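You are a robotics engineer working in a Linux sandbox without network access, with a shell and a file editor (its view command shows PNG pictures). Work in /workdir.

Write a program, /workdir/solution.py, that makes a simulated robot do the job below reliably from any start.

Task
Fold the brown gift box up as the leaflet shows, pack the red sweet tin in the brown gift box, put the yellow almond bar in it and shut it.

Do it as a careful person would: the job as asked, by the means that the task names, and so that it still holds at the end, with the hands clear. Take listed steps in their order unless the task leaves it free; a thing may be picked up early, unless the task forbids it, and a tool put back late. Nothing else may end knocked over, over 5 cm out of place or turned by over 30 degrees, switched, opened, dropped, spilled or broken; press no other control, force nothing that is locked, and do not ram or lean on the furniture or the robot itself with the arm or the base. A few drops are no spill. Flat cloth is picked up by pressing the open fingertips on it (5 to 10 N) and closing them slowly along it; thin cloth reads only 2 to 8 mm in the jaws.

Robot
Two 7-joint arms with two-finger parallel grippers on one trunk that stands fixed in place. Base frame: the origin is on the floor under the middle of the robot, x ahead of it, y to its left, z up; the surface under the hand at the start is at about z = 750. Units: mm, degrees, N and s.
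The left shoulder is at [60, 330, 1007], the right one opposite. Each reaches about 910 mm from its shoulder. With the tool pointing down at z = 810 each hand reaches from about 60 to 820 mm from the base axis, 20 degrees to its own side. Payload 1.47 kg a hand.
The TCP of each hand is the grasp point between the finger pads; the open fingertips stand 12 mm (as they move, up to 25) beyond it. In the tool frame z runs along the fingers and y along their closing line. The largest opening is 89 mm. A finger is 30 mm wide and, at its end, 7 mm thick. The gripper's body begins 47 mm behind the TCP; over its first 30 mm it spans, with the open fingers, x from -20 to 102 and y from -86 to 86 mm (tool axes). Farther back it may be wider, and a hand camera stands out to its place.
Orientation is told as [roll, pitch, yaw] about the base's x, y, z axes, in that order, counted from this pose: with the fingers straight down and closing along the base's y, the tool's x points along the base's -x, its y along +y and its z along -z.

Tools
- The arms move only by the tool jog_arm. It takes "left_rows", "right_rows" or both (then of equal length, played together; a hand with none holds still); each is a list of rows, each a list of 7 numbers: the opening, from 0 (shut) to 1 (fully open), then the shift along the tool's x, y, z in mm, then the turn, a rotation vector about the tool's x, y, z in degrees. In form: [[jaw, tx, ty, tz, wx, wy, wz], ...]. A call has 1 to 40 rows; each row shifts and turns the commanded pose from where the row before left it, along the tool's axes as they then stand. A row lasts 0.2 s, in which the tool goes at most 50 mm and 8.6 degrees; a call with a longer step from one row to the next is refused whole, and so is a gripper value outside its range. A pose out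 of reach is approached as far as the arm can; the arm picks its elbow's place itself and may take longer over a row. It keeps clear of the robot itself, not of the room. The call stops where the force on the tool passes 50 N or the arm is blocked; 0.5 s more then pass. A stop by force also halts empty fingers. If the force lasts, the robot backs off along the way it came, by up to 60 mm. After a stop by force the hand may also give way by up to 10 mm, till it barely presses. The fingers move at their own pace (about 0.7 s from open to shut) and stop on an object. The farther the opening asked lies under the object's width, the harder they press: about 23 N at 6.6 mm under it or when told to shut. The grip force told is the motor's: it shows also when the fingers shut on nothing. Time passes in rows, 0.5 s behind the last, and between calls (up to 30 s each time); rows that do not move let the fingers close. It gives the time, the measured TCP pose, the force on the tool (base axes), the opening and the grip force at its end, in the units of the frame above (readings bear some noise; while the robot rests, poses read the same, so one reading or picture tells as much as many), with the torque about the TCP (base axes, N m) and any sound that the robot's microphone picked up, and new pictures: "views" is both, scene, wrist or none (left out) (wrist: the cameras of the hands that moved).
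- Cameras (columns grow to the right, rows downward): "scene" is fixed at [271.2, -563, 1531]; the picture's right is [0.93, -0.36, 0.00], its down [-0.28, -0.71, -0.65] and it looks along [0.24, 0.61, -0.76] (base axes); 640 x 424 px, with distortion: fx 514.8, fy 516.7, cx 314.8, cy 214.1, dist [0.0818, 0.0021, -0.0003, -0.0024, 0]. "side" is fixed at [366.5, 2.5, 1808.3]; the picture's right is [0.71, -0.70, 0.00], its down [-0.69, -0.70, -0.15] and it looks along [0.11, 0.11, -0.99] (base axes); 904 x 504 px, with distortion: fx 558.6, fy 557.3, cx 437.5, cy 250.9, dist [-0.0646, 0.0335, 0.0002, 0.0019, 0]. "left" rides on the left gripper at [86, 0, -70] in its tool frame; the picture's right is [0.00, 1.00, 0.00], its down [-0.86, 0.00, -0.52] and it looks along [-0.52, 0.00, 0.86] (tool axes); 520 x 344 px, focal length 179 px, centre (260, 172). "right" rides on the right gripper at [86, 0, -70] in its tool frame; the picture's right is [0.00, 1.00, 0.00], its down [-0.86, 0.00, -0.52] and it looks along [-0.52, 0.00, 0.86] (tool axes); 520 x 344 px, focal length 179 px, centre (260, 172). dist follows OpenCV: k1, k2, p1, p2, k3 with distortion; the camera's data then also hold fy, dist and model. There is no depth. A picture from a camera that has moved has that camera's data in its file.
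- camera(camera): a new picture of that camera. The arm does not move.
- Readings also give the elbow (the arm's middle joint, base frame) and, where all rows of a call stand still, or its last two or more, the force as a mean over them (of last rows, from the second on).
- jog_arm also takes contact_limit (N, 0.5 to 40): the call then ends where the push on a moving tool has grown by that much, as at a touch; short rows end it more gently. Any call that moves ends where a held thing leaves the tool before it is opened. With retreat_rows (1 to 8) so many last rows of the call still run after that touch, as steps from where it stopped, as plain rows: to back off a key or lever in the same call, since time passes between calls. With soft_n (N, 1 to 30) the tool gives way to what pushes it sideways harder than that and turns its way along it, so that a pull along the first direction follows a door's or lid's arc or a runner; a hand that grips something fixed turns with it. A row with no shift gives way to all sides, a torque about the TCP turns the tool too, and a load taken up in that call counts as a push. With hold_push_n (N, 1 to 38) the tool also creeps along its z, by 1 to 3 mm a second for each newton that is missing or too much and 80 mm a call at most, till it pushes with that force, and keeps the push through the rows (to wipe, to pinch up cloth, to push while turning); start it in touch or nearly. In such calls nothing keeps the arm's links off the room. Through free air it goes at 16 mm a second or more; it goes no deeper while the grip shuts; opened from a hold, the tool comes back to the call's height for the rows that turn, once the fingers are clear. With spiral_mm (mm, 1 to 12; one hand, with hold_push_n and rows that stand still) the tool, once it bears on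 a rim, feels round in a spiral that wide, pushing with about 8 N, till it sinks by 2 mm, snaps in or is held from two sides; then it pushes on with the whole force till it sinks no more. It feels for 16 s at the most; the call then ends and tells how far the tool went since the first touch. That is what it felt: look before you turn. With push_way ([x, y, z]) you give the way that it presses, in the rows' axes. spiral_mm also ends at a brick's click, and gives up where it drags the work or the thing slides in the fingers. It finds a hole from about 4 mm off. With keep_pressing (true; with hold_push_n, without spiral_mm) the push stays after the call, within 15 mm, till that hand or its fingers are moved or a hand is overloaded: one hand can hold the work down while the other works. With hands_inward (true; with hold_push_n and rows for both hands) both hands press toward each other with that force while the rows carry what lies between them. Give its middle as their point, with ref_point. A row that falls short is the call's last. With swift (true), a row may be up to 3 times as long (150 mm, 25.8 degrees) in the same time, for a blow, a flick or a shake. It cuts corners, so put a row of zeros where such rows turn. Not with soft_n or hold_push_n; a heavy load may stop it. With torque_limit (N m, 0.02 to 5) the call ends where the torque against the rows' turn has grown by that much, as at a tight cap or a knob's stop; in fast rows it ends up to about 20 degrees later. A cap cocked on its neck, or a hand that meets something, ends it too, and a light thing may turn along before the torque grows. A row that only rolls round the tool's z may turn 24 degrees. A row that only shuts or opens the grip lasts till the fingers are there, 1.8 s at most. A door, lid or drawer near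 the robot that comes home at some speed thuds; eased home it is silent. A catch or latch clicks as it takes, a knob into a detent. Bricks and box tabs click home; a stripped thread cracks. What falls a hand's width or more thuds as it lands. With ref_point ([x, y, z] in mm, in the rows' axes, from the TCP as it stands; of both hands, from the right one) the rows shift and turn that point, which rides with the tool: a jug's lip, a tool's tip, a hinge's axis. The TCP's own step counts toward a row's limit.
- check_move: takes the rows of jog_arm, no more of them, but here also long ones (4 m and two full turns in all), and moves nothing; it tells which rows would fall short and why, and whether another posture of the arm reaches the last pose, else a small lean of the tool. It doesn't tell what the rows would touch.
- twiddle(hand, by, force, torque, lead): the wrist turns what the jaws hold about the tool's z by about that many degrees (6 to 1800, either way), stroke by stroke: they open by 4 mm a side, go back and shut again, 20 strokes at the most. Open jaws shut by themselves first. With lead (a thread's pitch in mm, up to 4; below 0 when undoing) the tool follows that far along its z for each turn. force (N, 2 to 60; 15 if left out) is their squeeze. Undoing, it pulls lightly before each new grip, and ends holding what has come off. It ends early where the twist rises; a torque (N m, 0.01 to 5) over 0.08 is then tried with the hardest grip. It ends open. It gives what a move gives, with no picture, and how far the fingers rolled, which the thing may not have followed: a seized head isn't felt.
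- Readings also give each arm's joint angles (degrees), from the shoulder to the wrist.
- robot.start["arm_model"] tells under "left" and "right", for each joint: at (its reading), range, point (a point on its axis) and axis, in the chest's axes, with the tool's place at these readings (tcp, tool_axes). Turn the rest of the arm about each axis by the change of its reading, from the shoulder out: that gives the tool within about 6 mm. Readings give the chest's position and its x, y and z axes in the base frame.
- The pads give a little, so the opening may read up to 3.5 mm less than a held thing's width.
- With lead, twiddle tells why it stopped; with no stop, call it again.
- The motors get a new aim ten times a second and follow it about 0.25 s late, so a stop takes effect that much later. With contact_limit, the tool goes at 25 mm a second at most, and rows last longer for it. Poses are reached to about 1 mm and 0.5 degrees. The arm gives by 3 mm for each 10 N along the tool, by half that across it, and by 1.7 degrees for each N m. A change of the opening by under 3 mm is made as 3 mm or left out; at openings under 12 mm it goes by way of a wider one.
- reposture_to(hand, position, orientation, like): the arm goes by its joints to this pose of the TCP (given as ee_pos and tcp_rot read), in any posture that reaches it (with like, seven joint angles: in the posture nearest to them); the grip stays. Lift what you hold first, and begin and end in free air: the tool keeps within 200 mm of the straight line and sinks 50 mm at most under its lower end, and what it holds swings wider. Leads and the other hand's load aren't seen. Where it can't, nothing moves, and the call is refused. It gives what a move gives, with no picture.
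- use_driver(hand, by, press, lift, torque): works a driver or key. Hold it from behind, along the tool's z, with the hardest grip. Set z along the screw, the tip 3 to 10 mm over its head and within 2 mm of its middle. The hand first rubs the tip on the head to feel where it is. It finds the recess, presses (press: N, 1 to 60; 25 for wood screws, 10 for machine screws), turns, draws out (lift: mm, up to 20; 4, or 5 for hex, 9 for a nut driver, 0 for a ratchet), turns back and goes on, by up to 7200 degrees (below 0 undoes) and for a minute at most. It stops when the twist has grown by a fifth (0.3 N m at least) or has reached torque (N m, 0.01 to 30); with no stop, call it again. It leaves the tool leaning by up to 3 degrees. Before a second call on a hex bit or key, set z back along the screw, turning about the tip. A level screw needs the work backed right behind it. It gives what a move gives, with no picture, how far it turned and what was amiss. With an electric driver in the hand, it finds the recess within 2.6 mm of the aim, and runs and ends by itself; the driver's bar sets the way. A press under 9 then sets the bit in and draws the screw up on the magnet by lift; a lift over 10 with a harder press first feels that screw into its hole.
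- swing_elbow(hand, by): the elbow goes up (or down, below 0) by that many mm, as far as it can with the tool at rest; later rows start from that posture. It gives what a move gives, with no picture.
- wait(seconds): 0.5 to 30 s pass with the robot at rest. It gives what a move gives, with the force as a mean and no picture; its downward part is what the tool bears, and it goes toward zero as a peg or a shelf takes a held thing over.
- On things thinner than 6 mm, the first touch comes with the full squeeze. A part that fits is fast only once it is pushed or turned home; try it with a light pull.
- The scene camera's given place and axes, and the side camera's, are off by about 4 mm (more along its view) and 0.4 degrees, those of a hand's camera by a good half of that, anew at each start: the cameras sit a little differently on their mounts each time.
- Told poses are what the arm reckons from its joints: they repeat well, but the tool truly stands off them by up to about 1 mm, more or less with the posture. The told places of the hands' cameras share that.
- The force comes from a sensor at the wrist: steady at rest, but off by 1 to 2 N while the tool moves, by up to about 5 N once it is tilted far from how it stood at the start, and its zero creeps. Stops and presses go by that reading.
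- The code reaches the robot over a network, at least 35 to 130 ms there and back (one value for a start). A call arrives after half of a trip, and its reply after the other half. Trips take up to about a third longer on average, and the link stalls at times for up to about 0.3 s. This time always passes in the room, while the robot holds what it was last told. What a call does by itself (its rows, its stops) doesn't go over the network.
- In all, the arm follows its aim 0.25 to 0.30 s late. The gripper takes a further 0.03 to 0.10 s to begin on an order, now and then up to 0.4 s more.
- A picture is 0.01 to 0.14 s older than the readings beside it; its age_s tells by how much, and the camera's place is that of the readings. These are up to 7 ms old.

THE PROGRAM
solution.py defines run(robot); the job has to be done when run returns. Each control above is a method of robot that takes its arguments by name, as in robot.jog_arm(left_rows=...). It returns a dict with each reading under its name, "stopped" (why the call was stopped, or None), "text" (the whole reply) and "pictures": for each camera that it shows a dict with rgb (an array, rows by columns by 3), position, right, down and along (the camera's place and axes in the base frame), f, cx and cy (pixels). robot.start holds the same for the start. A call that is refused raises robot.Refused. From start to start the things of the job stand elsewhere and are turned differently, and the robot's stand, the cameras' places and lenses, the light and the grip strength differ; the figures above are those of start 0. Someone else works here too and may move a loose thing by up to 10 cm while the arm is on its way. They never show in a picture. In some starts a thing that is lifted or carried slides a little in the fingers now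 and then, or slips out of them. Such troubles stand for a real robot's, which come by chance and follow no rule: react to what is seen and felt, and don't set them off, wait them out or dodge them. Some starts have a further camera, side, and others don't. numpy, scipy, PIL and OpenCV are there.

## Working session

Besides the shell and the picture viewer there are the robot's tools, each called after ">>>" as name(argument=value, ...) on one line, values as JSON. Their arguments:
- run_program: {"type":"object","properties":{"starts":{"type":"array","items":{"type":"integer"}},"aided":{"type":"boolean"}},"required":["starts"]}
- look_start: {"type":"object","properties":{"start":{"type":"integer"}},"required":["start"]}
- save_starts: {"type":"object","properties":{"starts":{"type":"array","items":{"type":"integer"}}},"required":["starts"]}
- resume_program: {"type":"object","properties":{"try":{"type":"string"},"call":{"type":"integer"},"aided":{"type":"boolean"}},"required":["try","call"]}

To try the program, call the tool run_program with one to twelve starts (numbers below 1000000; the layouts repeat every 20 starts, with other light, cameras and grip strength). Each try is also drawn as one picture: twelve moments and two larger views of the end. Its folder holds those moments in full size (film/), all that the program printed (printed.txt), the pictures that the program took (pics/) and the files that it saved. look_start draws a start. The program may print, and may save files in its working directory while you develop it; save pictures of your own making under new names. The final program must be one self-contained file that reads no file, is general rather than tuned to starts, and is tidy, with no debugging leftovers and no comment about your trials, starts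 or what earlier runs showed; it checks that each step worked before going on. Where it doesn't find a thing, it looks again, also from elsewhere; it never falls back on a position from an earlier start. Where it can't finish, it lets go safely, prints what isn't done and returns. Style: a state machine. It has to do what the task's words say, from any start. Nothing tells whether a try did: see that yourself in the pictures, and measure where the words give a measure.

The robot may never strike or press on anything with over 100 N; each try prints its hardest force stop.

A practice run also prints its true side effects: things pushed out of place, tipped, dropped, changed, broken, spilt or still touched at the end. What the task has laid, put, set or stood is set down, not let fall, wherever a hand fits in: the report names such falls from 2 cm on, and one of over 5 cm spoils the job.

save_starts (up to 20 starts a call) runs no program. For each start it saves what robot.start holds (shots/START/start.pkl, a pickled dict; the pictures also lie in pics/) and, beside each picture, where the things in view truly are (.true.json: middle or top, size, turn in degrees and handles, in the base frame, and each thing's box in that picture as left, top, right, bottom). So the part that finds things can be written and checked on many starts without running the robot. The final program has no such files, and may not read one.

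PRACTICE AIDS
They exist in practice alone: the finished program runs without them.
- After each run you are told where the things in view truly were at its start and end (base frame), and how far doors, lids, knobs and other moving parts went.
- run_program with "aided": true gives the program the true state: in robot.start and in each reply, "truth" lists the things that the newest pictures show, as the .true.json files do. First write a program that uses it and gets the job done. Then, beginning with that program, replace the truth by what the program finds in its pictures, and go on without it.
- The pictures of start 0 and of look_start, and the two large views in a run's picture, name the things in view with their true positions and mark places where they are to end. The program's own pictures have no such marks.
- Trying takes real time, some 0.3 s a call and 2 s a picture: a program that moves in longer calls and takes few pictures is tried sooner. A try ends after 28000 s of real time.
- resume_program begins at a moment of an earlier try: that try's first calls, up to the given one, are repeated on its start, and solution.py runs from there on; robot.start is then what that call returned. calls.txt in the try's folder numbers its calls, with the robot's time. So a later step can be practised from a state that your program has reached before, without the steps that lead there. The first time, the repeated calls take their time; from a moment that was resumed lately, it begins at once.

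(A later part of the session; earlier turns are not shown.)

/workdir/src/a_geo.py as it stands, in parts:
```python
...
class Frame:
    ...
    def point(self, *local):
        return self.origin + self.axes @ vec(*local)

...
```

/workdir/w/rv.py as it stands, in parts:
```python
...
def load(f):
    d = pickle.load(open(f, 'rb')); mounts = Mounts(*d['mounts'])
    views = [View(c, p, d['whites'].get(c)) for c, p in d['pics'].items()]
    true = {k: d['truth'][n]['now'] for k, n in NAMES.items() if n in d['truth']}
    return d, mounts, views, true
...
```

```bash
cd /workdir; cat dev/packed2.py; python3 dev/packed2.py 046 1252 1273 1294 1315 1336 1357 1378 1399 1420 1441 1462 1483; ls runs/046_start1420; head -5 runs/046_start1420/calls.txt | cut -c1-300; grep -n -i "force\|stop" runs/046_start1420/calls.txt | cut -c1-260 | head -20
```

```text
"""montage: side/left/right pictures taken just before shutting"""
import sys, glob, json, numpy as np
from PIL import Image, ImageDraw
run=sys.argv[1]; starts=sys.argv[2:]; tiles=[]
for s in starts:
    d=f'/workdir/runs/{run}_start{s}'
    n=int(sorted(glob.glob(d+'/pics/*_scene.png'))[-3].split('/')[-1][:3])
    col=[]
    for cam in ('side','left','right'):
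        ps=[p for p in sorted(glob.glob(d+f'/pics/*_{cam}.png')) if n<=int(p.split('/')[-1][:3])<=n+3]
        if not ps: col.append(Image.new('RGB',(220,220))); continue
        p=ps[0]; im=Image.open(p).convert('RGB'); c=json.load(open(p[:-3]+'json'))
        pos=np.array(c['position']); R=np.array([c['right'],c['down'],c['along']])
        if cam=='side':
            l=R@(np.array([480,20,800])-pos); u,v=l[0]/l[2]*c['f']+c['cx'],l[1]/l[2]*c['f']+c['cy']
            t=im.crop((int(u-110),int(v-110),int(u+110),int(v+110)))
        else:
            t=im.crop((0,0,220,220) if cam=='left' else (300,0,520,220))
        t=t.point(lambda x:int(255*(x/255)**0.7))
        ImageDraw.Draw(t).text((3,3),s+' '+cam,fill=(0,0,255)); col.append(t)
    tiles.append(col)
out=Image.new('RGB',(220*len(tiles),660))
for k,col in enumerate(tiles):
    for j,t in enumerate(col): out.paste(t,(220*k,220*j))
out.save('/workdir/w/packed.png')
calls.txt
film
film.png
pics
printed.txt
solution.py
1 7.2 s jog_arm
2 7.3 s camera
3 7.4 s camera
4 7.5 s camera
5 7.5 s camera
```

View /workdir/w/packed.png

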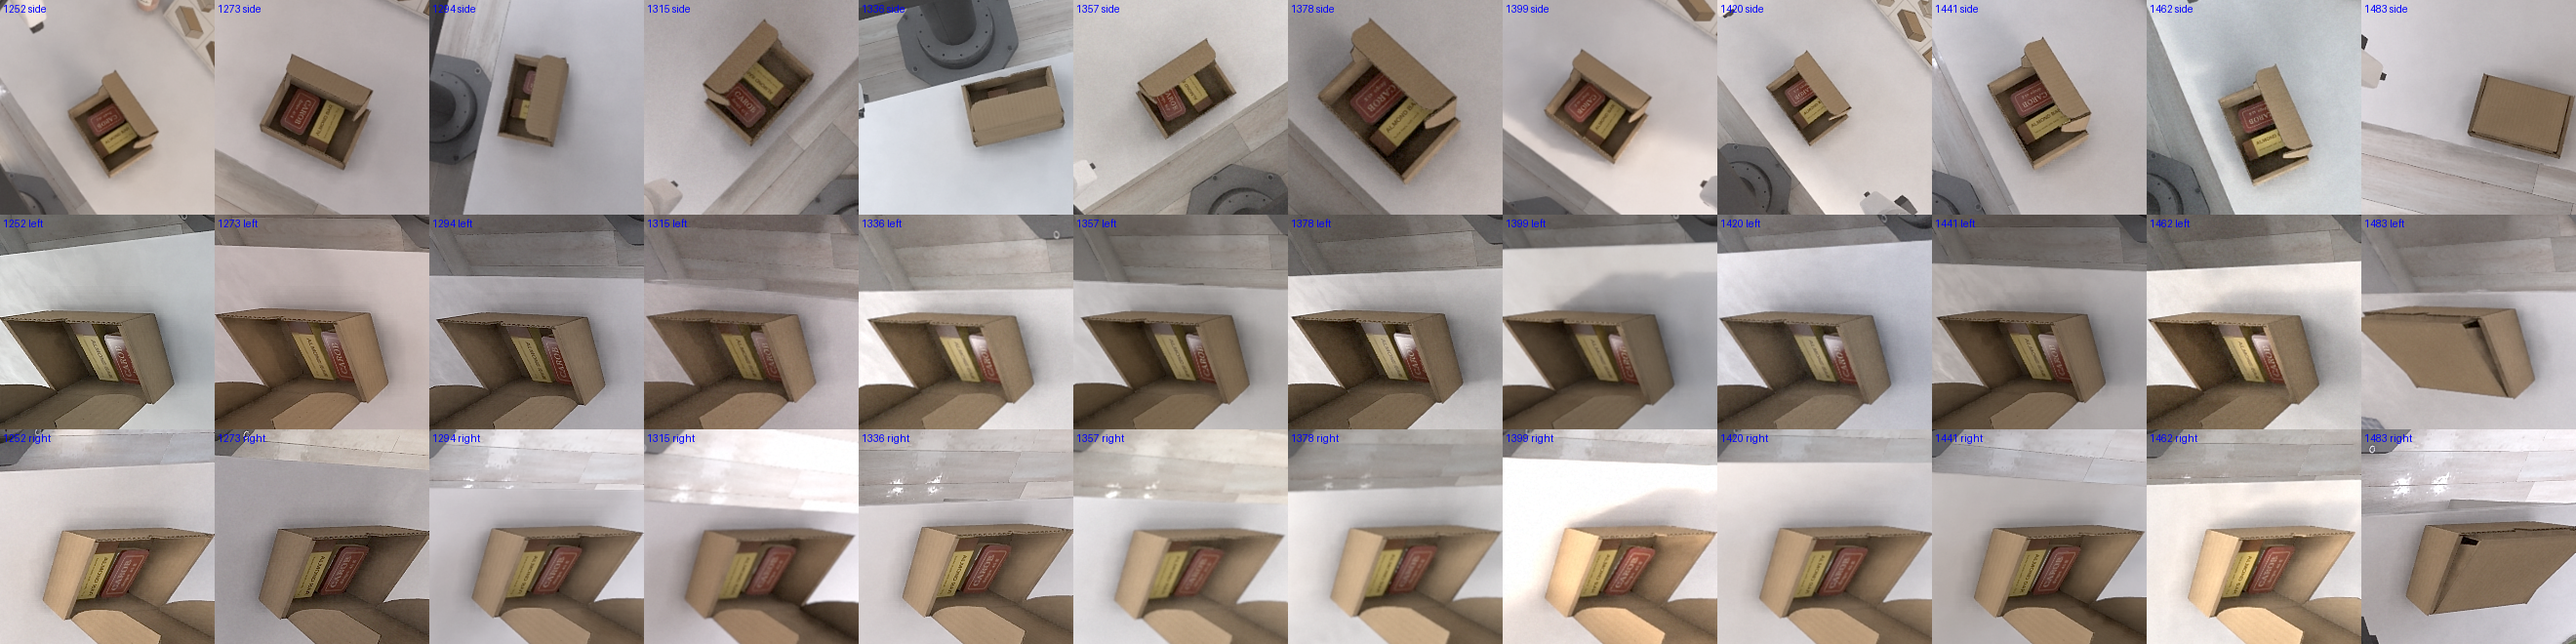

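```bash
cd /workdir; cat runs/046_start1420/printed.txt; awk '{printf "%s|", $0} END{print ""}' runs/046_start1420/calls.txt | sed 's/ s jog_arm/j/g; s/ s camera/c/g' | cut -c1-5000; echo; awk '{printf "%s|", $0} END{print ""}' runs/046_start1483/calls.txt | sed 's/ s jog_arm/j/g; s/ s camera/c/g' | cut -c1-6000
```

```text
The box is folded, packed and shut.
1 7.2j|2 7.3c|3 7.4c|4 7.5c|5 7.5c|6 9.5j|7 10.5j|8 11.7j|9 14.1j|10 15.1j|11 15.2c|12 15.3c|13 15.4c|14 15.4c|15 19.8j|16 20.6j|17 22.5j|18 22.6c|19 22.7c|20 22.8c|21 22.9c|22 25.1j|23 27.9j|24 29.4j|25 30.4j|26 32.9j|27 33.8j|28 34.6j|29 34.7c|30 34.8c|31 34.8c|32 34.9c|33 40.7j|34 41.7j|35 42.5j|36 44.3j|37 45.3j|38 46.3j|39 47.1j|40 49.3j|41 50.1j|42 51.5j|43 55.1j|44 56.3j|45 58.9j|46 59.7j|47 61.1j|48 61.2c|49 61.3c|50 61.4c|51 61.5c|52 66.1j|53 67.6j|54 69.0j|55 70.4j|56 71.8j|57 73.2j|58 74.6j|59 76.2 s wait|60 78.0j|61 80.0j|62 81.1j|63 81.2c|64 81.3c|65 81.3c|66 81.4c|67 90.4j|68 90.4c|69 90.5c|70 90.6c|71 90.7c|72 93.0j|73 94.7j|74 96.2j|75 96.3c|76 96.4c|77 96.5c|78 96.5c|79 98.5j|80 101.9j|81 103.5j|82 106.1j|83 112.3j|84 115.1j|85 115.2c|86 115.2c|87 115.3c|88 115.4c|89 121.8j|90 123.2j|91 129.2j|92 129.3c|93 129.4c|94 129.5c|95 129.5c|96 131.9j|97 133.5j|98 133.5c|99 133.6c|100 133.7c|101 133.8c|102 135.5j|103 138.9j|104 140.5j|105 142.5j|106 147.9j|107 150.7j|108 150.8c|109 150.9c|110 151.0c|111 151.1c|112 156.5j|113 157.7j|114 158.9j|115 160.2j|116 161.4j|117 161.5c|118 161.6c|119 161.7c|120 161.7c|121 166.3j|122 167.3j|123 167.4c|124 167.5c|125 167.6c|126 167.7c|127 175.8j|128 177.2j|129 179.2j|130 180.4j|131 181.3j|132 182.9j|133 184.1j|134 185.0j|135 186.4j|136 191.4j|137 191.5c|138 191.6c|139 191.7c|140 191.8c|141 194.0j|142 195.6j|143 196.8j|144 198.0j|145 199.8j|146 201.0j|147 201.1c|148 201.2c|149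 201.2c|150 201.3c|151 206.0j|152 206.8j|153 206.9c|154 207.0c|155 207.1c|156 207.2c|157 215.5j|158 216.3j|159 218.4j|160 220.4j|161 221.6j|162 222.4j|163 224.0j|164 225.2j|165 226.0j|166 228.2j|167 228.3c|168 228.4c|169 228.5c|170 228.6c|171 238.3j|172 240.7j|173 243.5j|174 245.5j|175 248.2j|176 251.7j|177 253.5j|178 254.9j|179 256.4j|180 259.8j|181 261.6j|182 265.2 s wait|183 267.0j|184 269.6j|185 269.7c|186 269.8c|187 269.9c|188 269.9c|189 278.9j|190 280.1j|191 280.2c|192 281.4j|193 281.4c|194 282.3j|195 283.9j|196 285.6j|197 291.6j|198 291.7c|199 291.8c|200 291.8c|201 291.9c|202 292.9c|203 293.8j|204 297.2j|205 298.2j|206 299.6j|207 300.9j|208 302.7j|209 303.9j|210 304.7j|211 307.9 s reposture_to|212 309.1j|213 309.2c|214 309.2c|215 309.3c|216 309.4c|217 316.5j|218 317.9j|219 318.0c|220 319.1j|221 319.1c|222 320.0j|223 321.6j|224 323.3j|225 329.3j|226 329.4c|227 329.5c|228 329.6c|229 329.6c|230 330.6c|231 331.6j|232 334.9j|233 335.9j|234 337.3j|235 338.7j|236 339.7j|237 339.8c|238 339.9c|239 339.9c|240 340.0c|241 345.6j|242 346.4j|243 347.6j|244 350.3j|245 353.1j|246 354.3j|247 354.4c|248 354.5c|249 354.6c|250 354.7c|251 357.3j|252 358.9j|253 359.9j|254 363.1j|255 366.6 s wait|256 366.7c|257 366.8c|258 366.9c|259 367.0c|

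1 7.7j|2 7.7c|3 7.8c|4 7.8c|5 7.9c|6 9.8j|7 10.8j|8 12.0j|9 14.3j|10 15.3j|11 15.4c|12 15.4c|13 15.5c|14 15.6c|15 20.0j|16 20.7j|17 22.6j|18 22.7c|19 22.8c|20 22.8c|21 22.9c|22 25.1j|23 27.9j|24 29.2j|25 30.6j|26 31.8j|27 34.4j|28 35.4j|29 36.3j|30 36.3c|31 36.4c|32 36.5c|33 36.5c|34 42.3j|35 43.3j|36 44.1j|37 45.9j|38 46.8j|39 48.0j|40 49.3j|41 51.5j|42 52.3j|43 53.7j|44 57.2j|45 58.6j|46 61.1j|47 61.9j|48 63.3j|49 63.3c|50 63.4c|51 63.5c|52 63.5c|53 68.2j|54 69.6j|55 71.0j|56 72.4j|57 73.8j|58 75.2j|59 76.5j|60 78.1 s wait|61 79.1j|62 81.0j|63 82.2j|64 82.2c|65 82.3c|66 82.3c|67 82.4c|68 90.6j|69 90.6c|70 90.7c|71 90.8c|72 90.8c|73 93.8j|74 95.4j|75 95.4c|76 95.5c|77 95.5c|78 95.6c|79 97.3j|80 100.7j|81 102.2j|82 104.8j|83 111.0j|84 112.9j|85 113.0c|86 113.0c|87 113.1c|88 113.2c|89 119.4j|90 121.0j|91 126.2j|92 126.3c|93 126.3c|94 126.4c|95 126.4c|96 128.8j|97 130.4j|98 130.4c|99 130.5c|100 130.5c|101 130.6c|102 132.2j|103 135.5j|104 137.1j|105 139.2j|106 144.5j|107 147.3j|108 147.3c|109 147.4c|110 147.4c|111 147.5c|112 152.9j|113 154.1j|114 155.3j|115 156.7j|116 157.9j|117 157.9c|118 158.0c|119 158.0c|120 158.1c|121 162.6j|122 163.6j|123 163.7c|124 163.7c|125 163.8c|126 163.8c|127 171.7j|128 172.4j|129 174.3j|130 175.7j|131 177.9j|132 179.1j|133 179.9j|134 181.5j|135 182.6j|136 183.9j|137 185.3j|138 187.9j|139 189.5 s reposture_to|140 194.4j|141 194.4c|142 194.5c|143 194.6c|144 194.6c|145 196.8j|146 198.4j|147 199.6j|148 200.8j|149 201.8j|150 202.9j|151 203.0c|152 203.0c|153 203.1c|154 203.2c|155 207.8j|156 208.6j|157 208.7c|158 208.7c|159 208.8c|160 208.8c|161 217.0j|162 218.3j|163 220.3j|164 221.5j|165 222.3j|166 223.9j|167 225.0j|168 226.3j|169 227.7j|170 227.8c|171 227.8c|172 227.9c|173 228.0c|174 238.3j|175 240.3j|176 243.1j|177 244.4j|178 247.0j|179 250.4j|180 252.2j|181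 253.6j|182 255.7j|183 259.1j|184 260.9j|185 264.4 s wait|186 267.0j|187 269.6j|188 269.6c|189 269.7c|190 269.7c|191 269.8c|192 279.0j|193 280.3j|194 280.4c|195 281.5j|196 281.6c|197 282.4j|198 284.0j|199 285.7j|200 292.1j|201 292.1c|202 292.2c|203 292.2c|204 292.3c|205 293.1c|206 293.9j|207 297.6j|208 298.5j|209 299.9j|210 301.1j|211 302.7j|212 304.4j|213 305.4j|214 305.4c|215 305.5c|216 305.6c|217 305.6c|218 312.8j|219 314.8j|220 314.8c|221 316.6j|222 316.7c|223 317.5j|224 319.1j|225 320.8j|226 327.8j|227 327.8c|228 327.9c|229 327.9c|230 328.0c|231 328.8c|232 329.6j|233 333.1j|234 334.1j|235 335.7j|236 337.8j|237 339.6j|238 339.6c|239 339.7c|240 339.8c|241 339.8c|242 346.8j|243 347.6j|244 348.7j|245 353.5j|246 354.8j|247 354.9c|248 355.0c|249 355.0c|250 355.1c|251 357.5j|252 359.1j|253 360.1j|254 360.9j|255 363.3j|256 366.8 s wait|257 366.9c|258 366.9c|259 367.0c|260 367.1c|261 371.6j|262 372.4j|263 373.6j|264 375.0j|265 376.3j|266 376.4c|267 376.4c|268 376.5c|269 376.5c|270 379.1j|271 380.7j|272 381.5j|273 382.3j|274 384.7j|275 388.2 s wait|276 388.3c|277 388.3c|278 388.4c|279 388.4c|280 393.2j|281 393.9j|282 395.1j|283 396.5j|284 397.8j|285 397.9c|286 397.9c|287 398.0c|288 398.1c|289 400.8j|290 402.4j|291 403.4j|292 404.2j|293 406.9j|294 410.4 s wait|295 410.5c|296 410.6c|297 410.6c|298 410.7c|299 415.6j|300 416.3j|301 417.5j|302 418.9j|303 420.1j|304 420.1c|305 420.2c|306 420.2c|307 420.3c|308 422.8j|309 424.4j|310 425.4j|311 427.9j|312 431.4 s wait|313 431.4c|314 431.5c|315 431.6c|316 431.6c|
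```

```bash
cd /workdir; ls runs/046_start1483/pics | grep png | tail -44 | tr '\n' ' '; cat > /tmp/m.py <<'E'
import glob,sys,json,numpy as np
from PIL import Image, ImageDraw
d='/workdir/runs/046_start1483'
sc=sorted(glob.glob(d+'/pics/*_scene.png'))[-9:]
cols=[]
for p in sc:
    n=int(p.split('/')[-1][:3]); col=[]
    for cam in ('scene','side','left','right'):
        ps=[q for q in sorted(glob.glob(d+f'/pics/*_{cam}.png')) if n<=int(q.split('/')[-1][:3])<=n+3]
        q=ps[0]; im=Image.open(q).convert('RGB'); c=json.load(open(q[:-3]+'json'))
        pos=np.array(c['position']); R=np.array([c['right'],c['down'],c['along']])
        l=R@(np.array([486,-97,800])-pos); u,v=l[0]/l[2]*c['f']+c['cx'],l[1]/l[2]*c['f']+c['cy']
        h=80 if cam in('scene','side') else 130
        t=im.crop((int(u-h),int(v-h),int(u+h),int(v+h))).resize((260,260),Image.LANCZOS).point(lambda x:int(255*(x/255)**0.7))
        ImageDraw.Draw(t).text((3,3),q.split('/')[-1],fill=(0,0,255)); col.append(t)
    cols.append(col)
out=Image.new('RGB',(260*len(cols),1040))
for k,col in enumerate(cols):
    for j,t in enumerate(col): out.paste(t,(260*k,260*j))
out.save('/workdir/w/s1483.png')
E
python3 /tmp/m.py
```

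```text
245_side.png 248_right.png 250_right.png 256_scene.png 257_right.png 258_left.png 259_side.png 260_right.png 267_scene.png 268_right.png 269_left.png 270_side.png 276_scene.png 277_right.png 278_left.png 279_side.png 286_scene.png 287_right.png 288_left.png 289_side.png 295_scene.png 296_right.png 297_left.png 298_side.png 305_scene.png 306_right.png 307_left.png 308_side.png 314_scene.png 315_right.png 316_left.png 317_side.png 324_scene.png 325_right.png 326_left.png 327_side.png 333_scene.png 334_right.png 335_left.png 336_side.png 342_scene.png 343_right.png 344_left.png 345_side.png 
```

View /workdir/w/s1483.png

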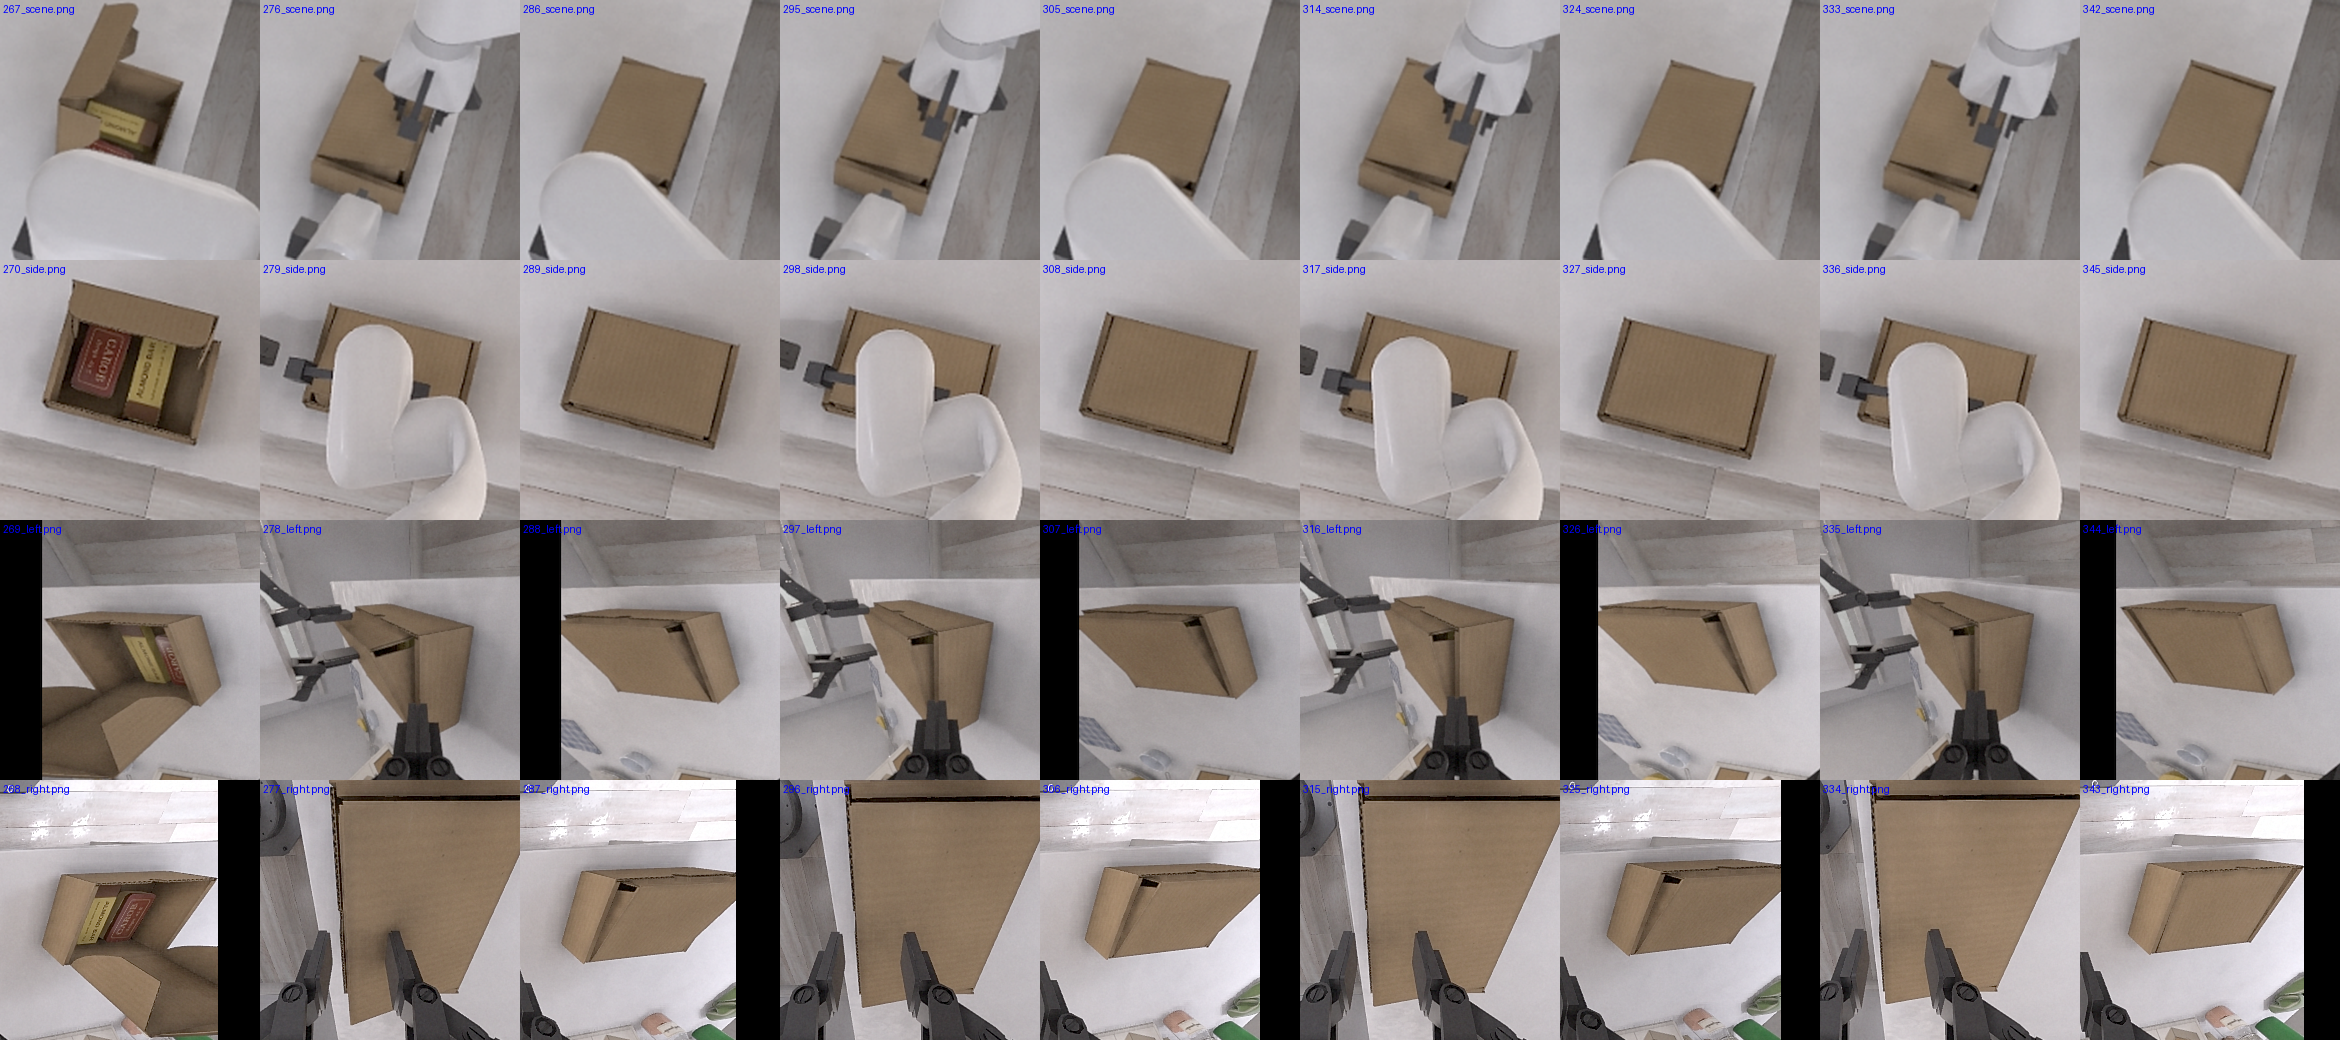

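View /workdir/runs/046_start1483/film.png

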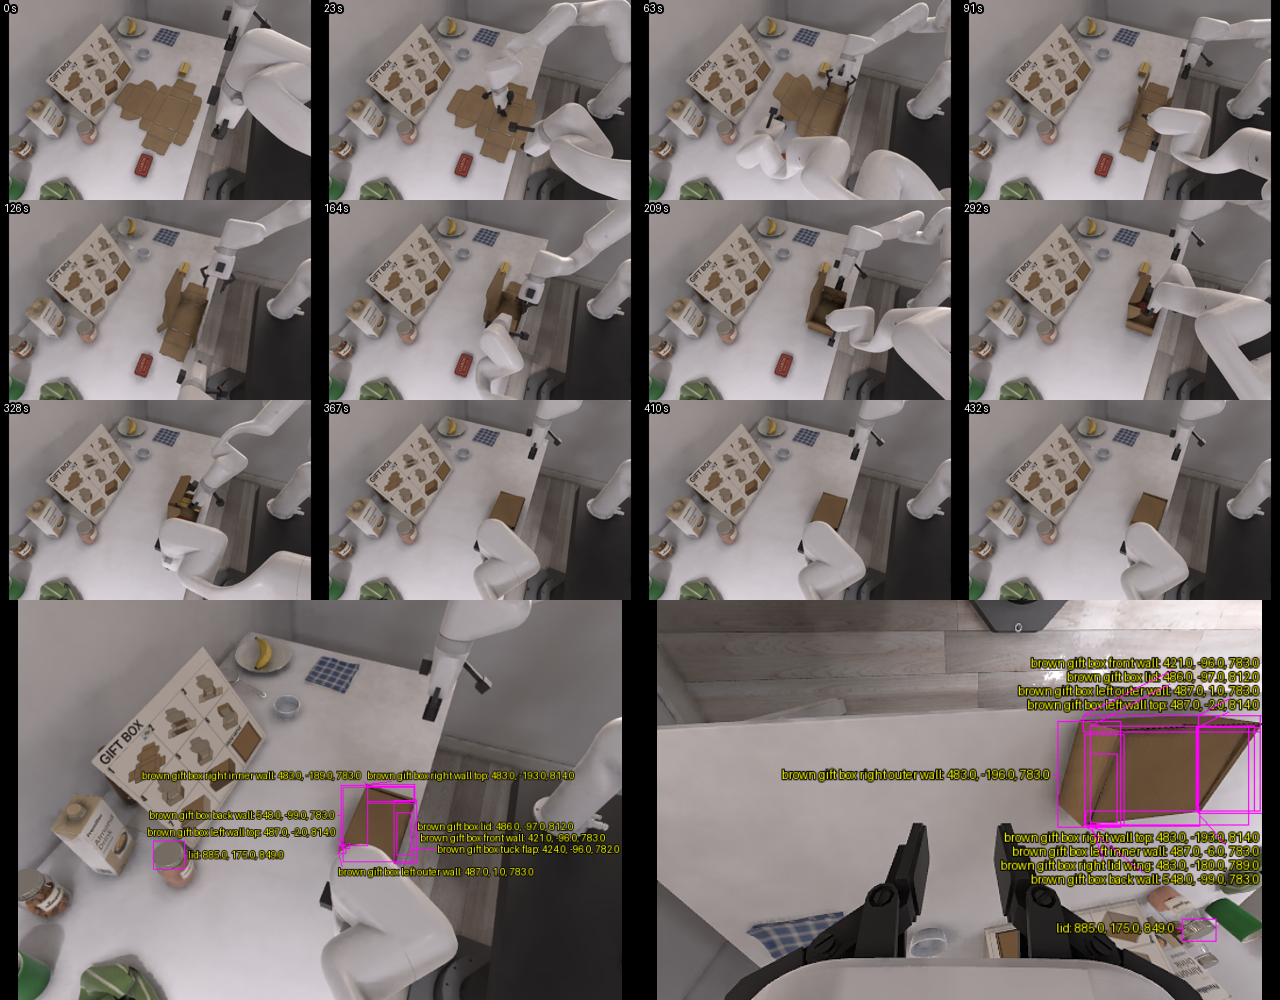

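```bash
cd /workdir; cat src/dv.sh; cat src/x_debug.py; cd src; ./dv.sh
```

```text
#!/bin/bash
# dv.sh [python overrides] [state pkl]: dev build with logging.   fin.sh: final build
cd /workdir/src && cat a_geo.py b_arms.py c_vis.py c_eyes.py d_job.py z_run.py x_debug.py > ../solution.py && echo "$1" >> ../solution.py
if [ -n "$2" ]; then python3 -c "import sys; print('RESUME =', repr(open(sys.argv[1],'rb').read()))" "$2" >> ../solution.py; fi
python3 -m py_compile ../solution.py && echo built


# ================================================================ DEV ONLY
import pickle, inspect, traceback, time
np.set_printoptions(precision=1, suppress=True, linewidth=200)
_LOG, _J = open('log.txt', 'w'), open('joints.txt', 'w')
def log(*a):
    _LOG.write(' '.join(str(x) for x in a) + '\n'); _LOG.flush()
TRUTH, SPY, SAVE, STOP_AT, MAX_TROUBLE = {}, [None], True, None, 3
short = lambda k: k.replace('left ', 'L').replace('right ', 'R').replace(' wall', '').replace('wall ', '').replace('front ', 'f').replace('back ', 'b').replace('lid ', '').replace(' flap', '')
class Spy:
    def __init__(s, robot):
        s.r = robot; s.start = robot.start; s.Refused = robot.Refused; s.n = 0; s.t = 0; s.ang = {}; s.pos = {}; s.note(robot.start)
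    def note(s, rep):
        for t in (rep.get('truth') or []) if not isinstance(rep.get('truth'), dict) else rep['truth'].get('things', []):
            if t['name'] != 'lid': TRUTH[t['name'].replace('brown gift box ', '')] = dict(t, n=s.n)
        s.t = rep.get('clock', s.t); out = []
        for k, t in sorted(TRUTH.items()):
            if 'now' in t:
                if abs(t['now'] - s.ang.get(k, 0)) > 2.5: s.ang[k] = t['now']; out.append(f"{short(k)}={t['now']:.0f}")
            elif 'centre' in t:
                p = np.r_[t['centre'], t.get('yaw', 0), t.get('tilt', 0)]
                if k in s.pos and np.abs(p - s.pos[k]).max() > 4: out.append(f'{k[-3:]}{p.astype(int)}'.replace('  ', ' '))
                if k not in s.pos or np.abs(p - s.pos[k]).max() > 4: s.pos[k] = p
        return ' '.join(out)
    def __getattr__(s, name):
        def f(**kw):
            rep = getattr(s.r, name)(**kw); s.n += 1; change = s.note(rep); text = rep.get('text', '')
            where = [f'{x.function}:{x.lineno}' for x in inspect.stack(0) if type(x.frame.f_locals.get('self')).__name__ == 'Job' and not x.function.startswith(('<', 'w_'))]
            if 'left_joint angles' in rep: _J.write(f"{s.n} {name} t={s.t} L {np.round(rep['left_joint angles']).astype(int)} {np.round(rep['left_ee_pos'])} R {np.round(rep['right_joint angles']).astype(int)} {np.round(rep['right_ee_pos'])}\n"); _J.flush()
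            odd = [l[:120] for l in text.split('\n') if 'out of reach' in l or 'heard' in l]
            hands = ' '.join(f"{h[0]}:F{np.round(rep[h + '_force']).astype(int)}w{rep[h + '_gripper_width']:.1f}" for h in SIDE if h + '_rows' in kw)
            if name != 'camera' or change: log(f'  [{s.n}] t={s.t} {where[:1] and where[0]} {re.sub(" +", " ", hands)} {change}', ('STOP ' + rep['stopped'][:90]) if rep.get('stopped') else '', odd or '')
            return rep
        return f
Fit.expected = property(lambda f: f.matched + f.missed)
_find_box, _find_item, _run = Eyes.find_box, Eyes.find_item, run
def w_find_box(self, around, radius, swing, outcomes):
    fit = _find_box(self, around, radius, swing, outcomes); b = TRUTH.get('brown gift box')
    if SAVE and getattr(self, 'saved', None) is not self.views:
        self.saved = self.views
        pickle.dump(dict(pics={v.camera: v.picture for v in self.views}, truth=dict(TRUTH), outcomes=[dict(o) for o in outcomes], around=(*around.origin[:2], around.yaw), mounts=(self.mounts.errors, self.mounts.doubt), whites=self.whites), open(f'look{SPY[0].n:03d}.pkl', 'wb'))
    if not fit: log('   BOX not found'); return fit
    p = np.r_[fit.frame.origin[:2], fit.frame.yaw]; keys = {k for o in outcomes[1:] for k in o if o[k] != outcomes[0].get(k)}
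    log('   BOX', p, 'err', p - np.r_[b['centre'][:2], b['yaw'] + 90] if b else '', f'{fit.matched}/{fit.expected}', ' '.join(f'{k}={fit.angles[k]:.0f}' for k in keys))
    return fit
def w_find_item(self, item, around, radius, swing=90):
    f = _find_item(self, item, around, radius, swing); t = TRUTH.get('red sweet tin' if item is TIN else 'yellow almond bar')
    if SAVE: pickle.dump(dict(pics={v.camera: v.picture for v in self.views}, truth=dict(TRUTH), around=(*around.origin, around.yaw), mounts=(self.mounts.errors, self.mounts.doubt), whites=self.whites), open(f'item{SPY[0].n:03d}.pkl', 'wb'))
    log('   ITEM', item.name, f and np.r_[f.origin, f.yaw], 'err', np.r_[f.origin[:2] - t['centre'][:2], (f.yaw - t['yaw'] + 90) % 180 - 90] if f and t else '')
    return f
Eyes.find_box, Eyes.find_item = w_find_box, w_find_item
class Quit(Exception): pass
def _wrap(name):
    inner = getattr(Job, name)
    def w_state(self):
        log('--', name, self.side)
        if name == STOP_AT: raise Quit
        if SAVE: pickle.dump(dict({k: ((*v.origin, v.yaw, v.side) if isinstance(v, Frame) else v) for k, v in vars(self).items() if k in ('box', 'edge', 'spot', 'angles', 'side', 'holder', 'eared', 'walled', 'packed_side')}, left=len(self.to_pack), aim=self.arms.aim, carrying=self.arms.carrying, mounts=(self.eyes.mounts.errors, self.eyes.mounts.doubt), whites=self.eyes.whites, state=name), open(f'state{SPY[0].n:03d}.pkl', 'wb'))
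        try: return inner(self)
        except Trouble as e:
            log('TROUBLE', e); self.troubles = getattr(self, 'troubles', 0) + 1
            if self.troubles > MAX_TROUBLE: raise Quit
            raise
    w_state.__name__ = name; setattr(Job, name, w_state); return w_state
STEPS = tuple((s[0], *[_wrap(f.__name__) for f in s[1:]]) for s in STEPS); _wrap('recover')
RESUME = None
_survey = Job.survey
def w_survey(self):
    if not RESUME: return _survey(self)
    d = pickle.loads(RESUME)
    for k in ('box', 'edge', 'spot'): setattr(self, k, d[k] and Frame(d[k][0], d[k][1], d[k][3], d[k][4], d[k][2]))
    for k in ('angles', 'side', 'holder', 'eared', 'walled', 'packed_side'): setattr(self, k, d[k])
    self.to_pack = self.to_pack[2 - d['left']:]; self.arms.aim = d['aim']; self.arms.carrying = d['carrying']
    self.arms.aim = {h: self.arms.measured(h) for h in SIDE}; self.arms.unsure = set(SIDE)
    self.eyes.mounts.errors, self.eyes.mounts.doubt = d['mounts']; self.eyes.whites = d['whites']; self.eyes.cameras = list(d['whites']); self.looked_after = None
    return getattr(self, globals().get('RESUME_STATE', d['state']))
w_survey.__name__ = 'survey'; Job.survey = w_survey; STEPS = ((STEPS[0][0], w_survey),) + STEPS[1:]
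def run(robot):
    SPY[0] = Spy(robot)
    if 'pictures' not in robot.start or not robot.start['pictures']: robot.start['pictures'] = {}
    try: _run(SPY[0])
    except Quit: log('QUIT')
    except Exception: log(traceback.format_exc()); raise
    log('END', SPY[0].t, ' '.join(f"{short(k)}={t['now']:.0f}" for k, t in sorted(TRUTH.items()) if 'now' in t))
built
```

>>> run_program(starts=[1420,1483,1399], aided=true)

```text
start 1420: the program ran to its end; ended at 369 s after 258 calls; force stops 0; side effects: none; picture: runs/047_start1420/film.png
truly, at the start (base frame, mm): brown gift box middle [467.0, 54.0, 751.0], turned -83.0 degrees; red sweet tin middle [487.0, 353.0, 760.0], turned -94.0 degrees; brown gift box inside top [471.0, 54.0, 753.0], turned -83.0 degrees; yellow almond bar middle [494.0, -253.0, 759.0], turned -91.0 degrees; brown gift box left front ear middle [358.0, 165.0, 751.0], turned to -0.0 degrees (shut 90.0, open 0.0); brown gift box left outer wall middle [451.0, 183.0, 751.0], turned to 0.0 degrees (shut 90.0, open 0.0); brown gift box left wall top middle [447.0, 217.0, 751.0], turned to 0.0 degrees (shut 90.0, open 0.0); brown gift box right front ear middle [388.0, -80.0, 751.0], turned to -0.0 degrees (shut 90.0, open 0.0); brown gift box front wall middle [372.0, 42.0, 751.0], turned to 0.0 degrees (shut 90.0, open 0.0); brown gift box left inner wall middle [442.0, 251.0, 751.0], turned to 0.0 degrees (shut 90.0, open 0.0); brown gift box right outer wall middle [482.0, -75.0, 751.0], turned to 0.0 degrees (shut 90.0, open 0.0); brown gift box right wall top middle [487.0, -110.0, 751.0], turned to 0.0 degrees (shut 90.0, open 0.0); brown gift box right inner wall middle [491.0, -144.0, 751.0], turned to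 0.0 degrees (shut 90.0, open 0.0); brown gift box left back ear middle [545.0, 188.0, 751.0], turned to 0.0 degrees (shut 90.0, open 0.0); brown gift box right back ear middle [575.0, -57.0, 751.0], turned to 0.0 degrees (shut 90.0, open 0.0); brown gift box back wall middle [562.0, 65.0, 751.0], turned to -0.0 degrees (shut 90.0, open 0.0)
truly, at the end (base frame, mm): brown gift box middle [453.0, 61.0, 751.0], turned -91.0 degrees; brown gift box left wall top middle [454.0, 157.0, 814.0], turned to 90.6 degrees (shut 90.0, open 0.0); brown gift box right wall top middle [452.0, -34.0, 815.0], turned to 89.7 degrees (shut 90.0, open 0.0); brown gift box left outer wall middle [454.0, 160.0, 783.0], turned to 89.6 degrees (shut 90.0, open 0.0); brown gift box right outer wall middle [452.0, -37.0, 783.0], turned to 89.6 degrees (shut 90.0, open 0.0); brown gift box left inner wall middle [454.0, 153.0, 783.0], turned to 88.8 degrees (shut 90.0, open 0.0); brown gift box right inner wall middle [452.0, -30.0, 784.0], turned to 89.7 degrees (shut 90.0, open 0.0); brown gift box left lid wing middle [454.0, 145.0, 789.0], turned to 99.7 degrees (shut 90.0, open 0.0); brown gift box right lid wing middle [452.0, -20.0, 789.0], turned to 103.1 degrees (shut 90.0, open 0.0); brown gift box lid middle [453.0, 61.0, 812.0], turned to 91.0 degrees (shut 90.0, open 0.0); brown gift box front wall middle [388.0, 62.0, 783.0], turned to 89.2 degrees (shut 90.0, open 0.0); brown gift box tuck flap middle [391.0, 62.0, 782.0], turned to 88.6 degrees (shut 90.0, open 0.0); brown gift box back wall middle [516.0, 61.0, 783.0], turned to 91.1 degrees (shut 90.0, open 0.0); lid middle [785.0, 325.0, 849.0], turned -75.0 degrees; carob jar middle [785.0, 325.0, 801.0], turned -75.0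 degrees; small dish middle [785.0, -295.0, 763.0], turned -90.0 degrees
truly, parts that move: brown gift box left front ear turns from 90 (shut) to 0 (open) degrees: -0 at the start, -16.5 to 165.1 on the way, 89.6 at the end; brown gift box left outer wall turns from 90 (shut) to 0 (open) degrees: 0 at the start, 0 to 90.4 on the way, 89.6 at the end; brown gift box left wall top turns from 90 (shut) to 0 (open) degrees: 0 at the start, -0.3 to 99.2 on the way, 90.6 at the end; brown gift box right front ear turns from 90 (shut) to 0 (open) degrees: -0 at the start, -16.5 to 165.8 on the way, 89.6 at the end; brown gift box front wall turns from 90 (shut) to 0 (open) degrees: 0 at the start, 0 to 142.6 on the way, 89.2 at the end; brown gift box left inner wall turns from 90 (shut) to 0 (open) degrees: 0 at the start, 0 to 110.7 on the way, 88.8 at the end; brown gift box right outer wall turns from 90 (shut) to 0 (open) degrees: 0 at the start, 0 to 90.4 on the way, 89.6 at the end; brown gift box right wall top turns from 90 (shut) to 0 (open) degrees: 0 at the start, 0 to 93.9 on the way, 89.7 at the end
The box is folded, packed and shut.

start 1483: the program ran to its end; ended at 379 s after 273 calls; force stops 0; side effects: none; picture: runs/047_start1483/film.png
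truly, at the start (base frame, mm): brown gift box middle [572.0, -99.0, 751.0], turned -94.0 degrees; red sweet tin middle [595.0, 208.0, 760.0], turned -88.0 degrees; brown gift box inside top [576.0, -99.0, 753.0], turned -94.0 degrees; yellow almond bar middle [600.0, -410.0, 759.0], turned -90.0 degrees; brown gift box right front ear middle [470.0, -215.0, 751.0], turned to -0.0 degrees (shut 90.0, open 0.0); brown gift box left front ear middle [487.0, 31.0, 751.0], turned to -0.0 degrees (shut 90.0, open 0.0); brown gift box right inner wall middle [559.0, -297.0, 751.0], turned to 0.0 degrees (shut 90.0, open 0.0); brown gift box right wall top middle [561.0, -263.0, 751.0], turned to 0.0 degrees (shut 90.0, open 0.0); brown gift box right outer wall middle [564.0, -228.0, 751.0], turned to 0.0 degrees (shut 90.0, open 0.0); brown gift box front wall middle [477.0, -92.0, 751.0], turned to 0.0 degrees (shut 90.0, open 0.0); brown gift box left inner wall middle [586.0, 100.0, 751.0], turned to 0.0 degrees (shut 90.0, open 0.0); brown gift box left wall top middle [584.0, 66.0, 751.0], turned to 0.0 degrees (shut 90.0, open 0.0); brown gift box left outer wall middle [581.0, 31.0, 751.0], turned to 0.0 degrees (shut 90.0, open 0.0); brown gift box right back ear middle [658.0, -228.0, 751.0], turned to 0.0 degrees (shut 90.0, open 0.0)
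truly, at the end (base frame, mm): brown gift box right wall top middle [502.0, -199.0, 814.0], turned to 90.6 degrees (shut 90.0, open 0.0); brown gift box left wall top middle [503.0, -8.0, 815.0], turned to 90.0 degrees (shut 90.0, open 0.0); brown gift box right outer wall middle [502.0, -202.0, 783.0], turned to 89.6 degrees (shut 90.0, open 0.0); brown gift box left outer wall middle [503.0, -5.0, 783.0], turned to 89.6 degrees (shut 90.0, open 0.0); brown gift box right inner wall middle [502.0, -195.0, 783.0], turned to 88.8 degrees (shut 90.0, open 0.0); brown gift box left inner wall middle [503.0, -12.0, 783.0], turned to 89.4 degrees (shut 90.0, open 0.0); brown gift box right lid wing middle [502.0, -186.0, 789.0], turned to 100.5 degrees (shut 90.0, open 0.0); brown gift box left lid wing middle [502.0, -22.0, 789.0], turned to 103.1 degrees (shut 90.0, open 0.0); brown gift box lid middle [503.0, -104.0, 812.0], turned to 90.9 degrees (shut 90.0, open 0.0); brown gift box front wall middle [438.0, -104.0, 783.0], turned to 89.2 degrees (shut 90.0, open 0.0); brown gift box tuck flap middle [441.0, -104.0, 782.0], turned to 88.7 degrees (shut 90.0, open 0.0); brown gift box back wall middle [566.0, -104.0, 783.0], turned to 91.2 degrees (shut 90.0, open 0.0); lid middle [885.0, 175.0, 849.0], turned -75.0 degrees; carob jar middle [885.0, 175.0, 801.0], turned -75.0 degrees
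truly, parts that move: brown gift box right front ear turns from 90 (shut) to 0 (open) degrees: -0 at the start, -22.9 to 164.9 on the way, 89.6 at the end; brown gift box left front ear turns from 90 (shut) to 0 (open) degrees: -0 at the start, -22.9 to 167 on the way, 89.6 at the end; brown gift box right inner wall turns from 90 (shut) to 0 (open) degrees: 0 at the start, 0 to 109.1 on the way, 88.8 at the end; brown gift box right wall top turns from 90 (shut) to 0 (open) degrees: 0 at the start, -0.3 to 99.1 on the way, 90.6 at the end; brown gift box right outer wall turns from 90 (shut) to 0 (open) degrees: 0 at the start, 0 to 90.4 on the way, 89.6 at the end; brown gift box front wall turns from 90 (shut) to 0 (open) degrees: 0 at the start, 0 to 145.1 on the way, 89.2 at the end; brown gift box left inner wall turns from 90 (shut) to 0 (open) degrees: 0 at the start, 0 to 109 on the way, 89.4 at the end; brown gift box left wall top turns from 90 (shut) to 0 (open) degrees: 0 at the start, 0 to 96.7 on the way, 90 at the end
While trying to pack the tin and the bar: the bar is no longer where it was.
The box is folded, packed and shut.

start 1399: the program ran to its end; ended at 371 s after 268 calls; force stops 0; side effects: none; picture: runs/047_start1399/film.png
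truly, at the start (base frame, mm): brown gift box middle [482.0, 25.0, 751.0], turned -101.0 degrees; red sweet tin middle [501.0, 312.0, 760.0], turned -116.0 degrees; brown gift box inside top [486.0, 24.0, 753.0], turned -101.0 degrees; yellow almond bar middle [497.0, -305.0, 759.0], turned -99.0 degrees; brown gift box left front ear middle [413.0, 164.0, 751.0], turned to -0.0 degrees (shut 90.0, open 0.0); brown gift box left wall top middle [514.0, 187.0, 751.0], turned to 0.0 degrees (shut 90.0, open 0.0); brown gift box left outer wall middle [507.0, 152.0, 751.0], turned to 0.0 degrees (shut 90.0, open 0.0); brown gift box left inner wall middle [520.0, 220.0, 751.0], turned to 0.0 degrees (shut 90.0, open 0.0); brown gift box front wall middle [388.0, 43.0, 751.0], turned to 0.0 degrees (shut 90.0, open 0.0); brown gift box left back ear middle [598.0, 128.0, 751.0], turned to 0.0 degrees (shut 90.0, open 0.0); brown gift box right front ear middle [365.0, -78.0, 751.0], turned to -0.0 degrees (shut 90.0, open 0.0); brown gift box right outer wall middle [457.0, -103.0, 751.0], turned to 0.0 degrees (shut 90.0, open 0.0); brown gift box right wall top middle [450.0, -137.0, 751.0], turned to 0.0 degrees (shut 90.0, open 0.0); brown gift box right inner wall middle [443.0, -171.0, 751.0], turned to 0.0 degrees (shut 90.0, open 0.0); brown gift box back wall middle [576.0, 6.0, 751.0], turned to -0.0 degrees (shut 90.0, open 0.0); brown gift box right back ear middle [550.0, -115.0, 751.0], turned to 0.0 degrees (shut 90.0, open 0.0)
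truly, at the end (base frame, mm): brown gift box middle [445.0, 40.0, 751.0], turned -91.0 degrees; brown gift box left wall top middle [447.0, 135.0, 815.0], turned to 90.2 degrees (shut 90.0, open 0.0); brown gift box right wall top middle [444.0, -55.0, 814.0], turned to 90.6 degrees (shut 90.0, open 0.0); brown gift box left outer wall middle [447.0, 138.0, 783.0], turned to 89.6 degrees (shut 90.0, open 0.0); brown gift box right outer wall middle [444.0, -59.0, 783.0], turned to 89.6 degrees (shut 90.0, open 0.0); brown gift box left inner wall middle [447.0, 131.0, 783.0], turned to 89.2 degrees (shut 90.0, open 0.0); brown gift box left lid wing middle [447.0, 123.0, 789.0], turned to 99.9 degrees (shut 90.0, open 0.0); brown gift box right inner wall middle [444.0, -51.0, 783.0], turned to 88.7 degrees (shut 90.0, open 0.0); brown gift box right lid wing middle [444.0, -42.0, 789.0], turned to 103.0 degrees (shut 90.0, open 0.0); brown gift box lid middle [446.0, 40.0, 812.0], turned to 90.9 degrees (shut 90.0, open 0.0); brown gift box front wall middle [381.0, 41.0, 783.0], turned to 89.2 degrees (shut 90.0, open 0.0); brown gift box tuck flap middle [384.0, 41.0, 782.0], turned to 88.7 degrees (shut 90.0, open 0.0); brown gift box back wall middle [509.0, 39.0, 783.0], turned to 91.2 degrees (shut 90.0, open 0.0); lid middle [785.0, 275.0, 849.0], turned -75.0 degrees; carob jar middle [785.0, 275.0, 801.0], turned -75.0 degrees; green napkin middle [735.0, 557.0, 768.0], its own corners [[623.0, 605.0, 754.0], [674.0, 532.0, 751.0], [776.0, 557.0, 751.0], [733.0, 671.0, 752.0]], 22% lying open
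truly, parts that move: brown gift box left front ear turns from 90 (shut) to 0 (open) degrees: -0 at the start, -16.7 to 164.7 on the way, 89.6 at the end; brown gift box left wall top turns from 90 (shut) to 0 (open) degrees: 0 at the start, -0.3 to 99.3 on the way, 90.2 at the end; brown gift box left outer wall turns from 90 (shut) to 0 (open) degrees: 0 at the start, 0 to 90.4 on the way, 89.6 at the end; brown gift box left inner wall turns from 90 (shut) to 0 (open) degrees: 0 at the start, 0 to 110.1 on the way, 89.2 at the end; brown gift box front wall turns from 90 (shut) to 0 (open) degrees: 0 at the start, 0 to 142.8 on the way, 89.2 at the end; brown gift box left back ear turns from 90 (shut) to 0 (open) degrees: 0 at the start, -78.1 to 159.3 on the way, 89.6 at the end; brown gift box right front ear turns from 90 (shut) to 0 (open) degrees: -0 at the start, -16.7 to 167.1 on the way, 89.6 at the end; brown gift box right outer wall turns from 90 (shut) to 0 (open) degrees: 0 at the start, 0 to 90.4 on the way, 89.6 at the end
While trying to pack the tin and the bar: the bar is no longer where it was.
The box is folded, packed and shut.
```

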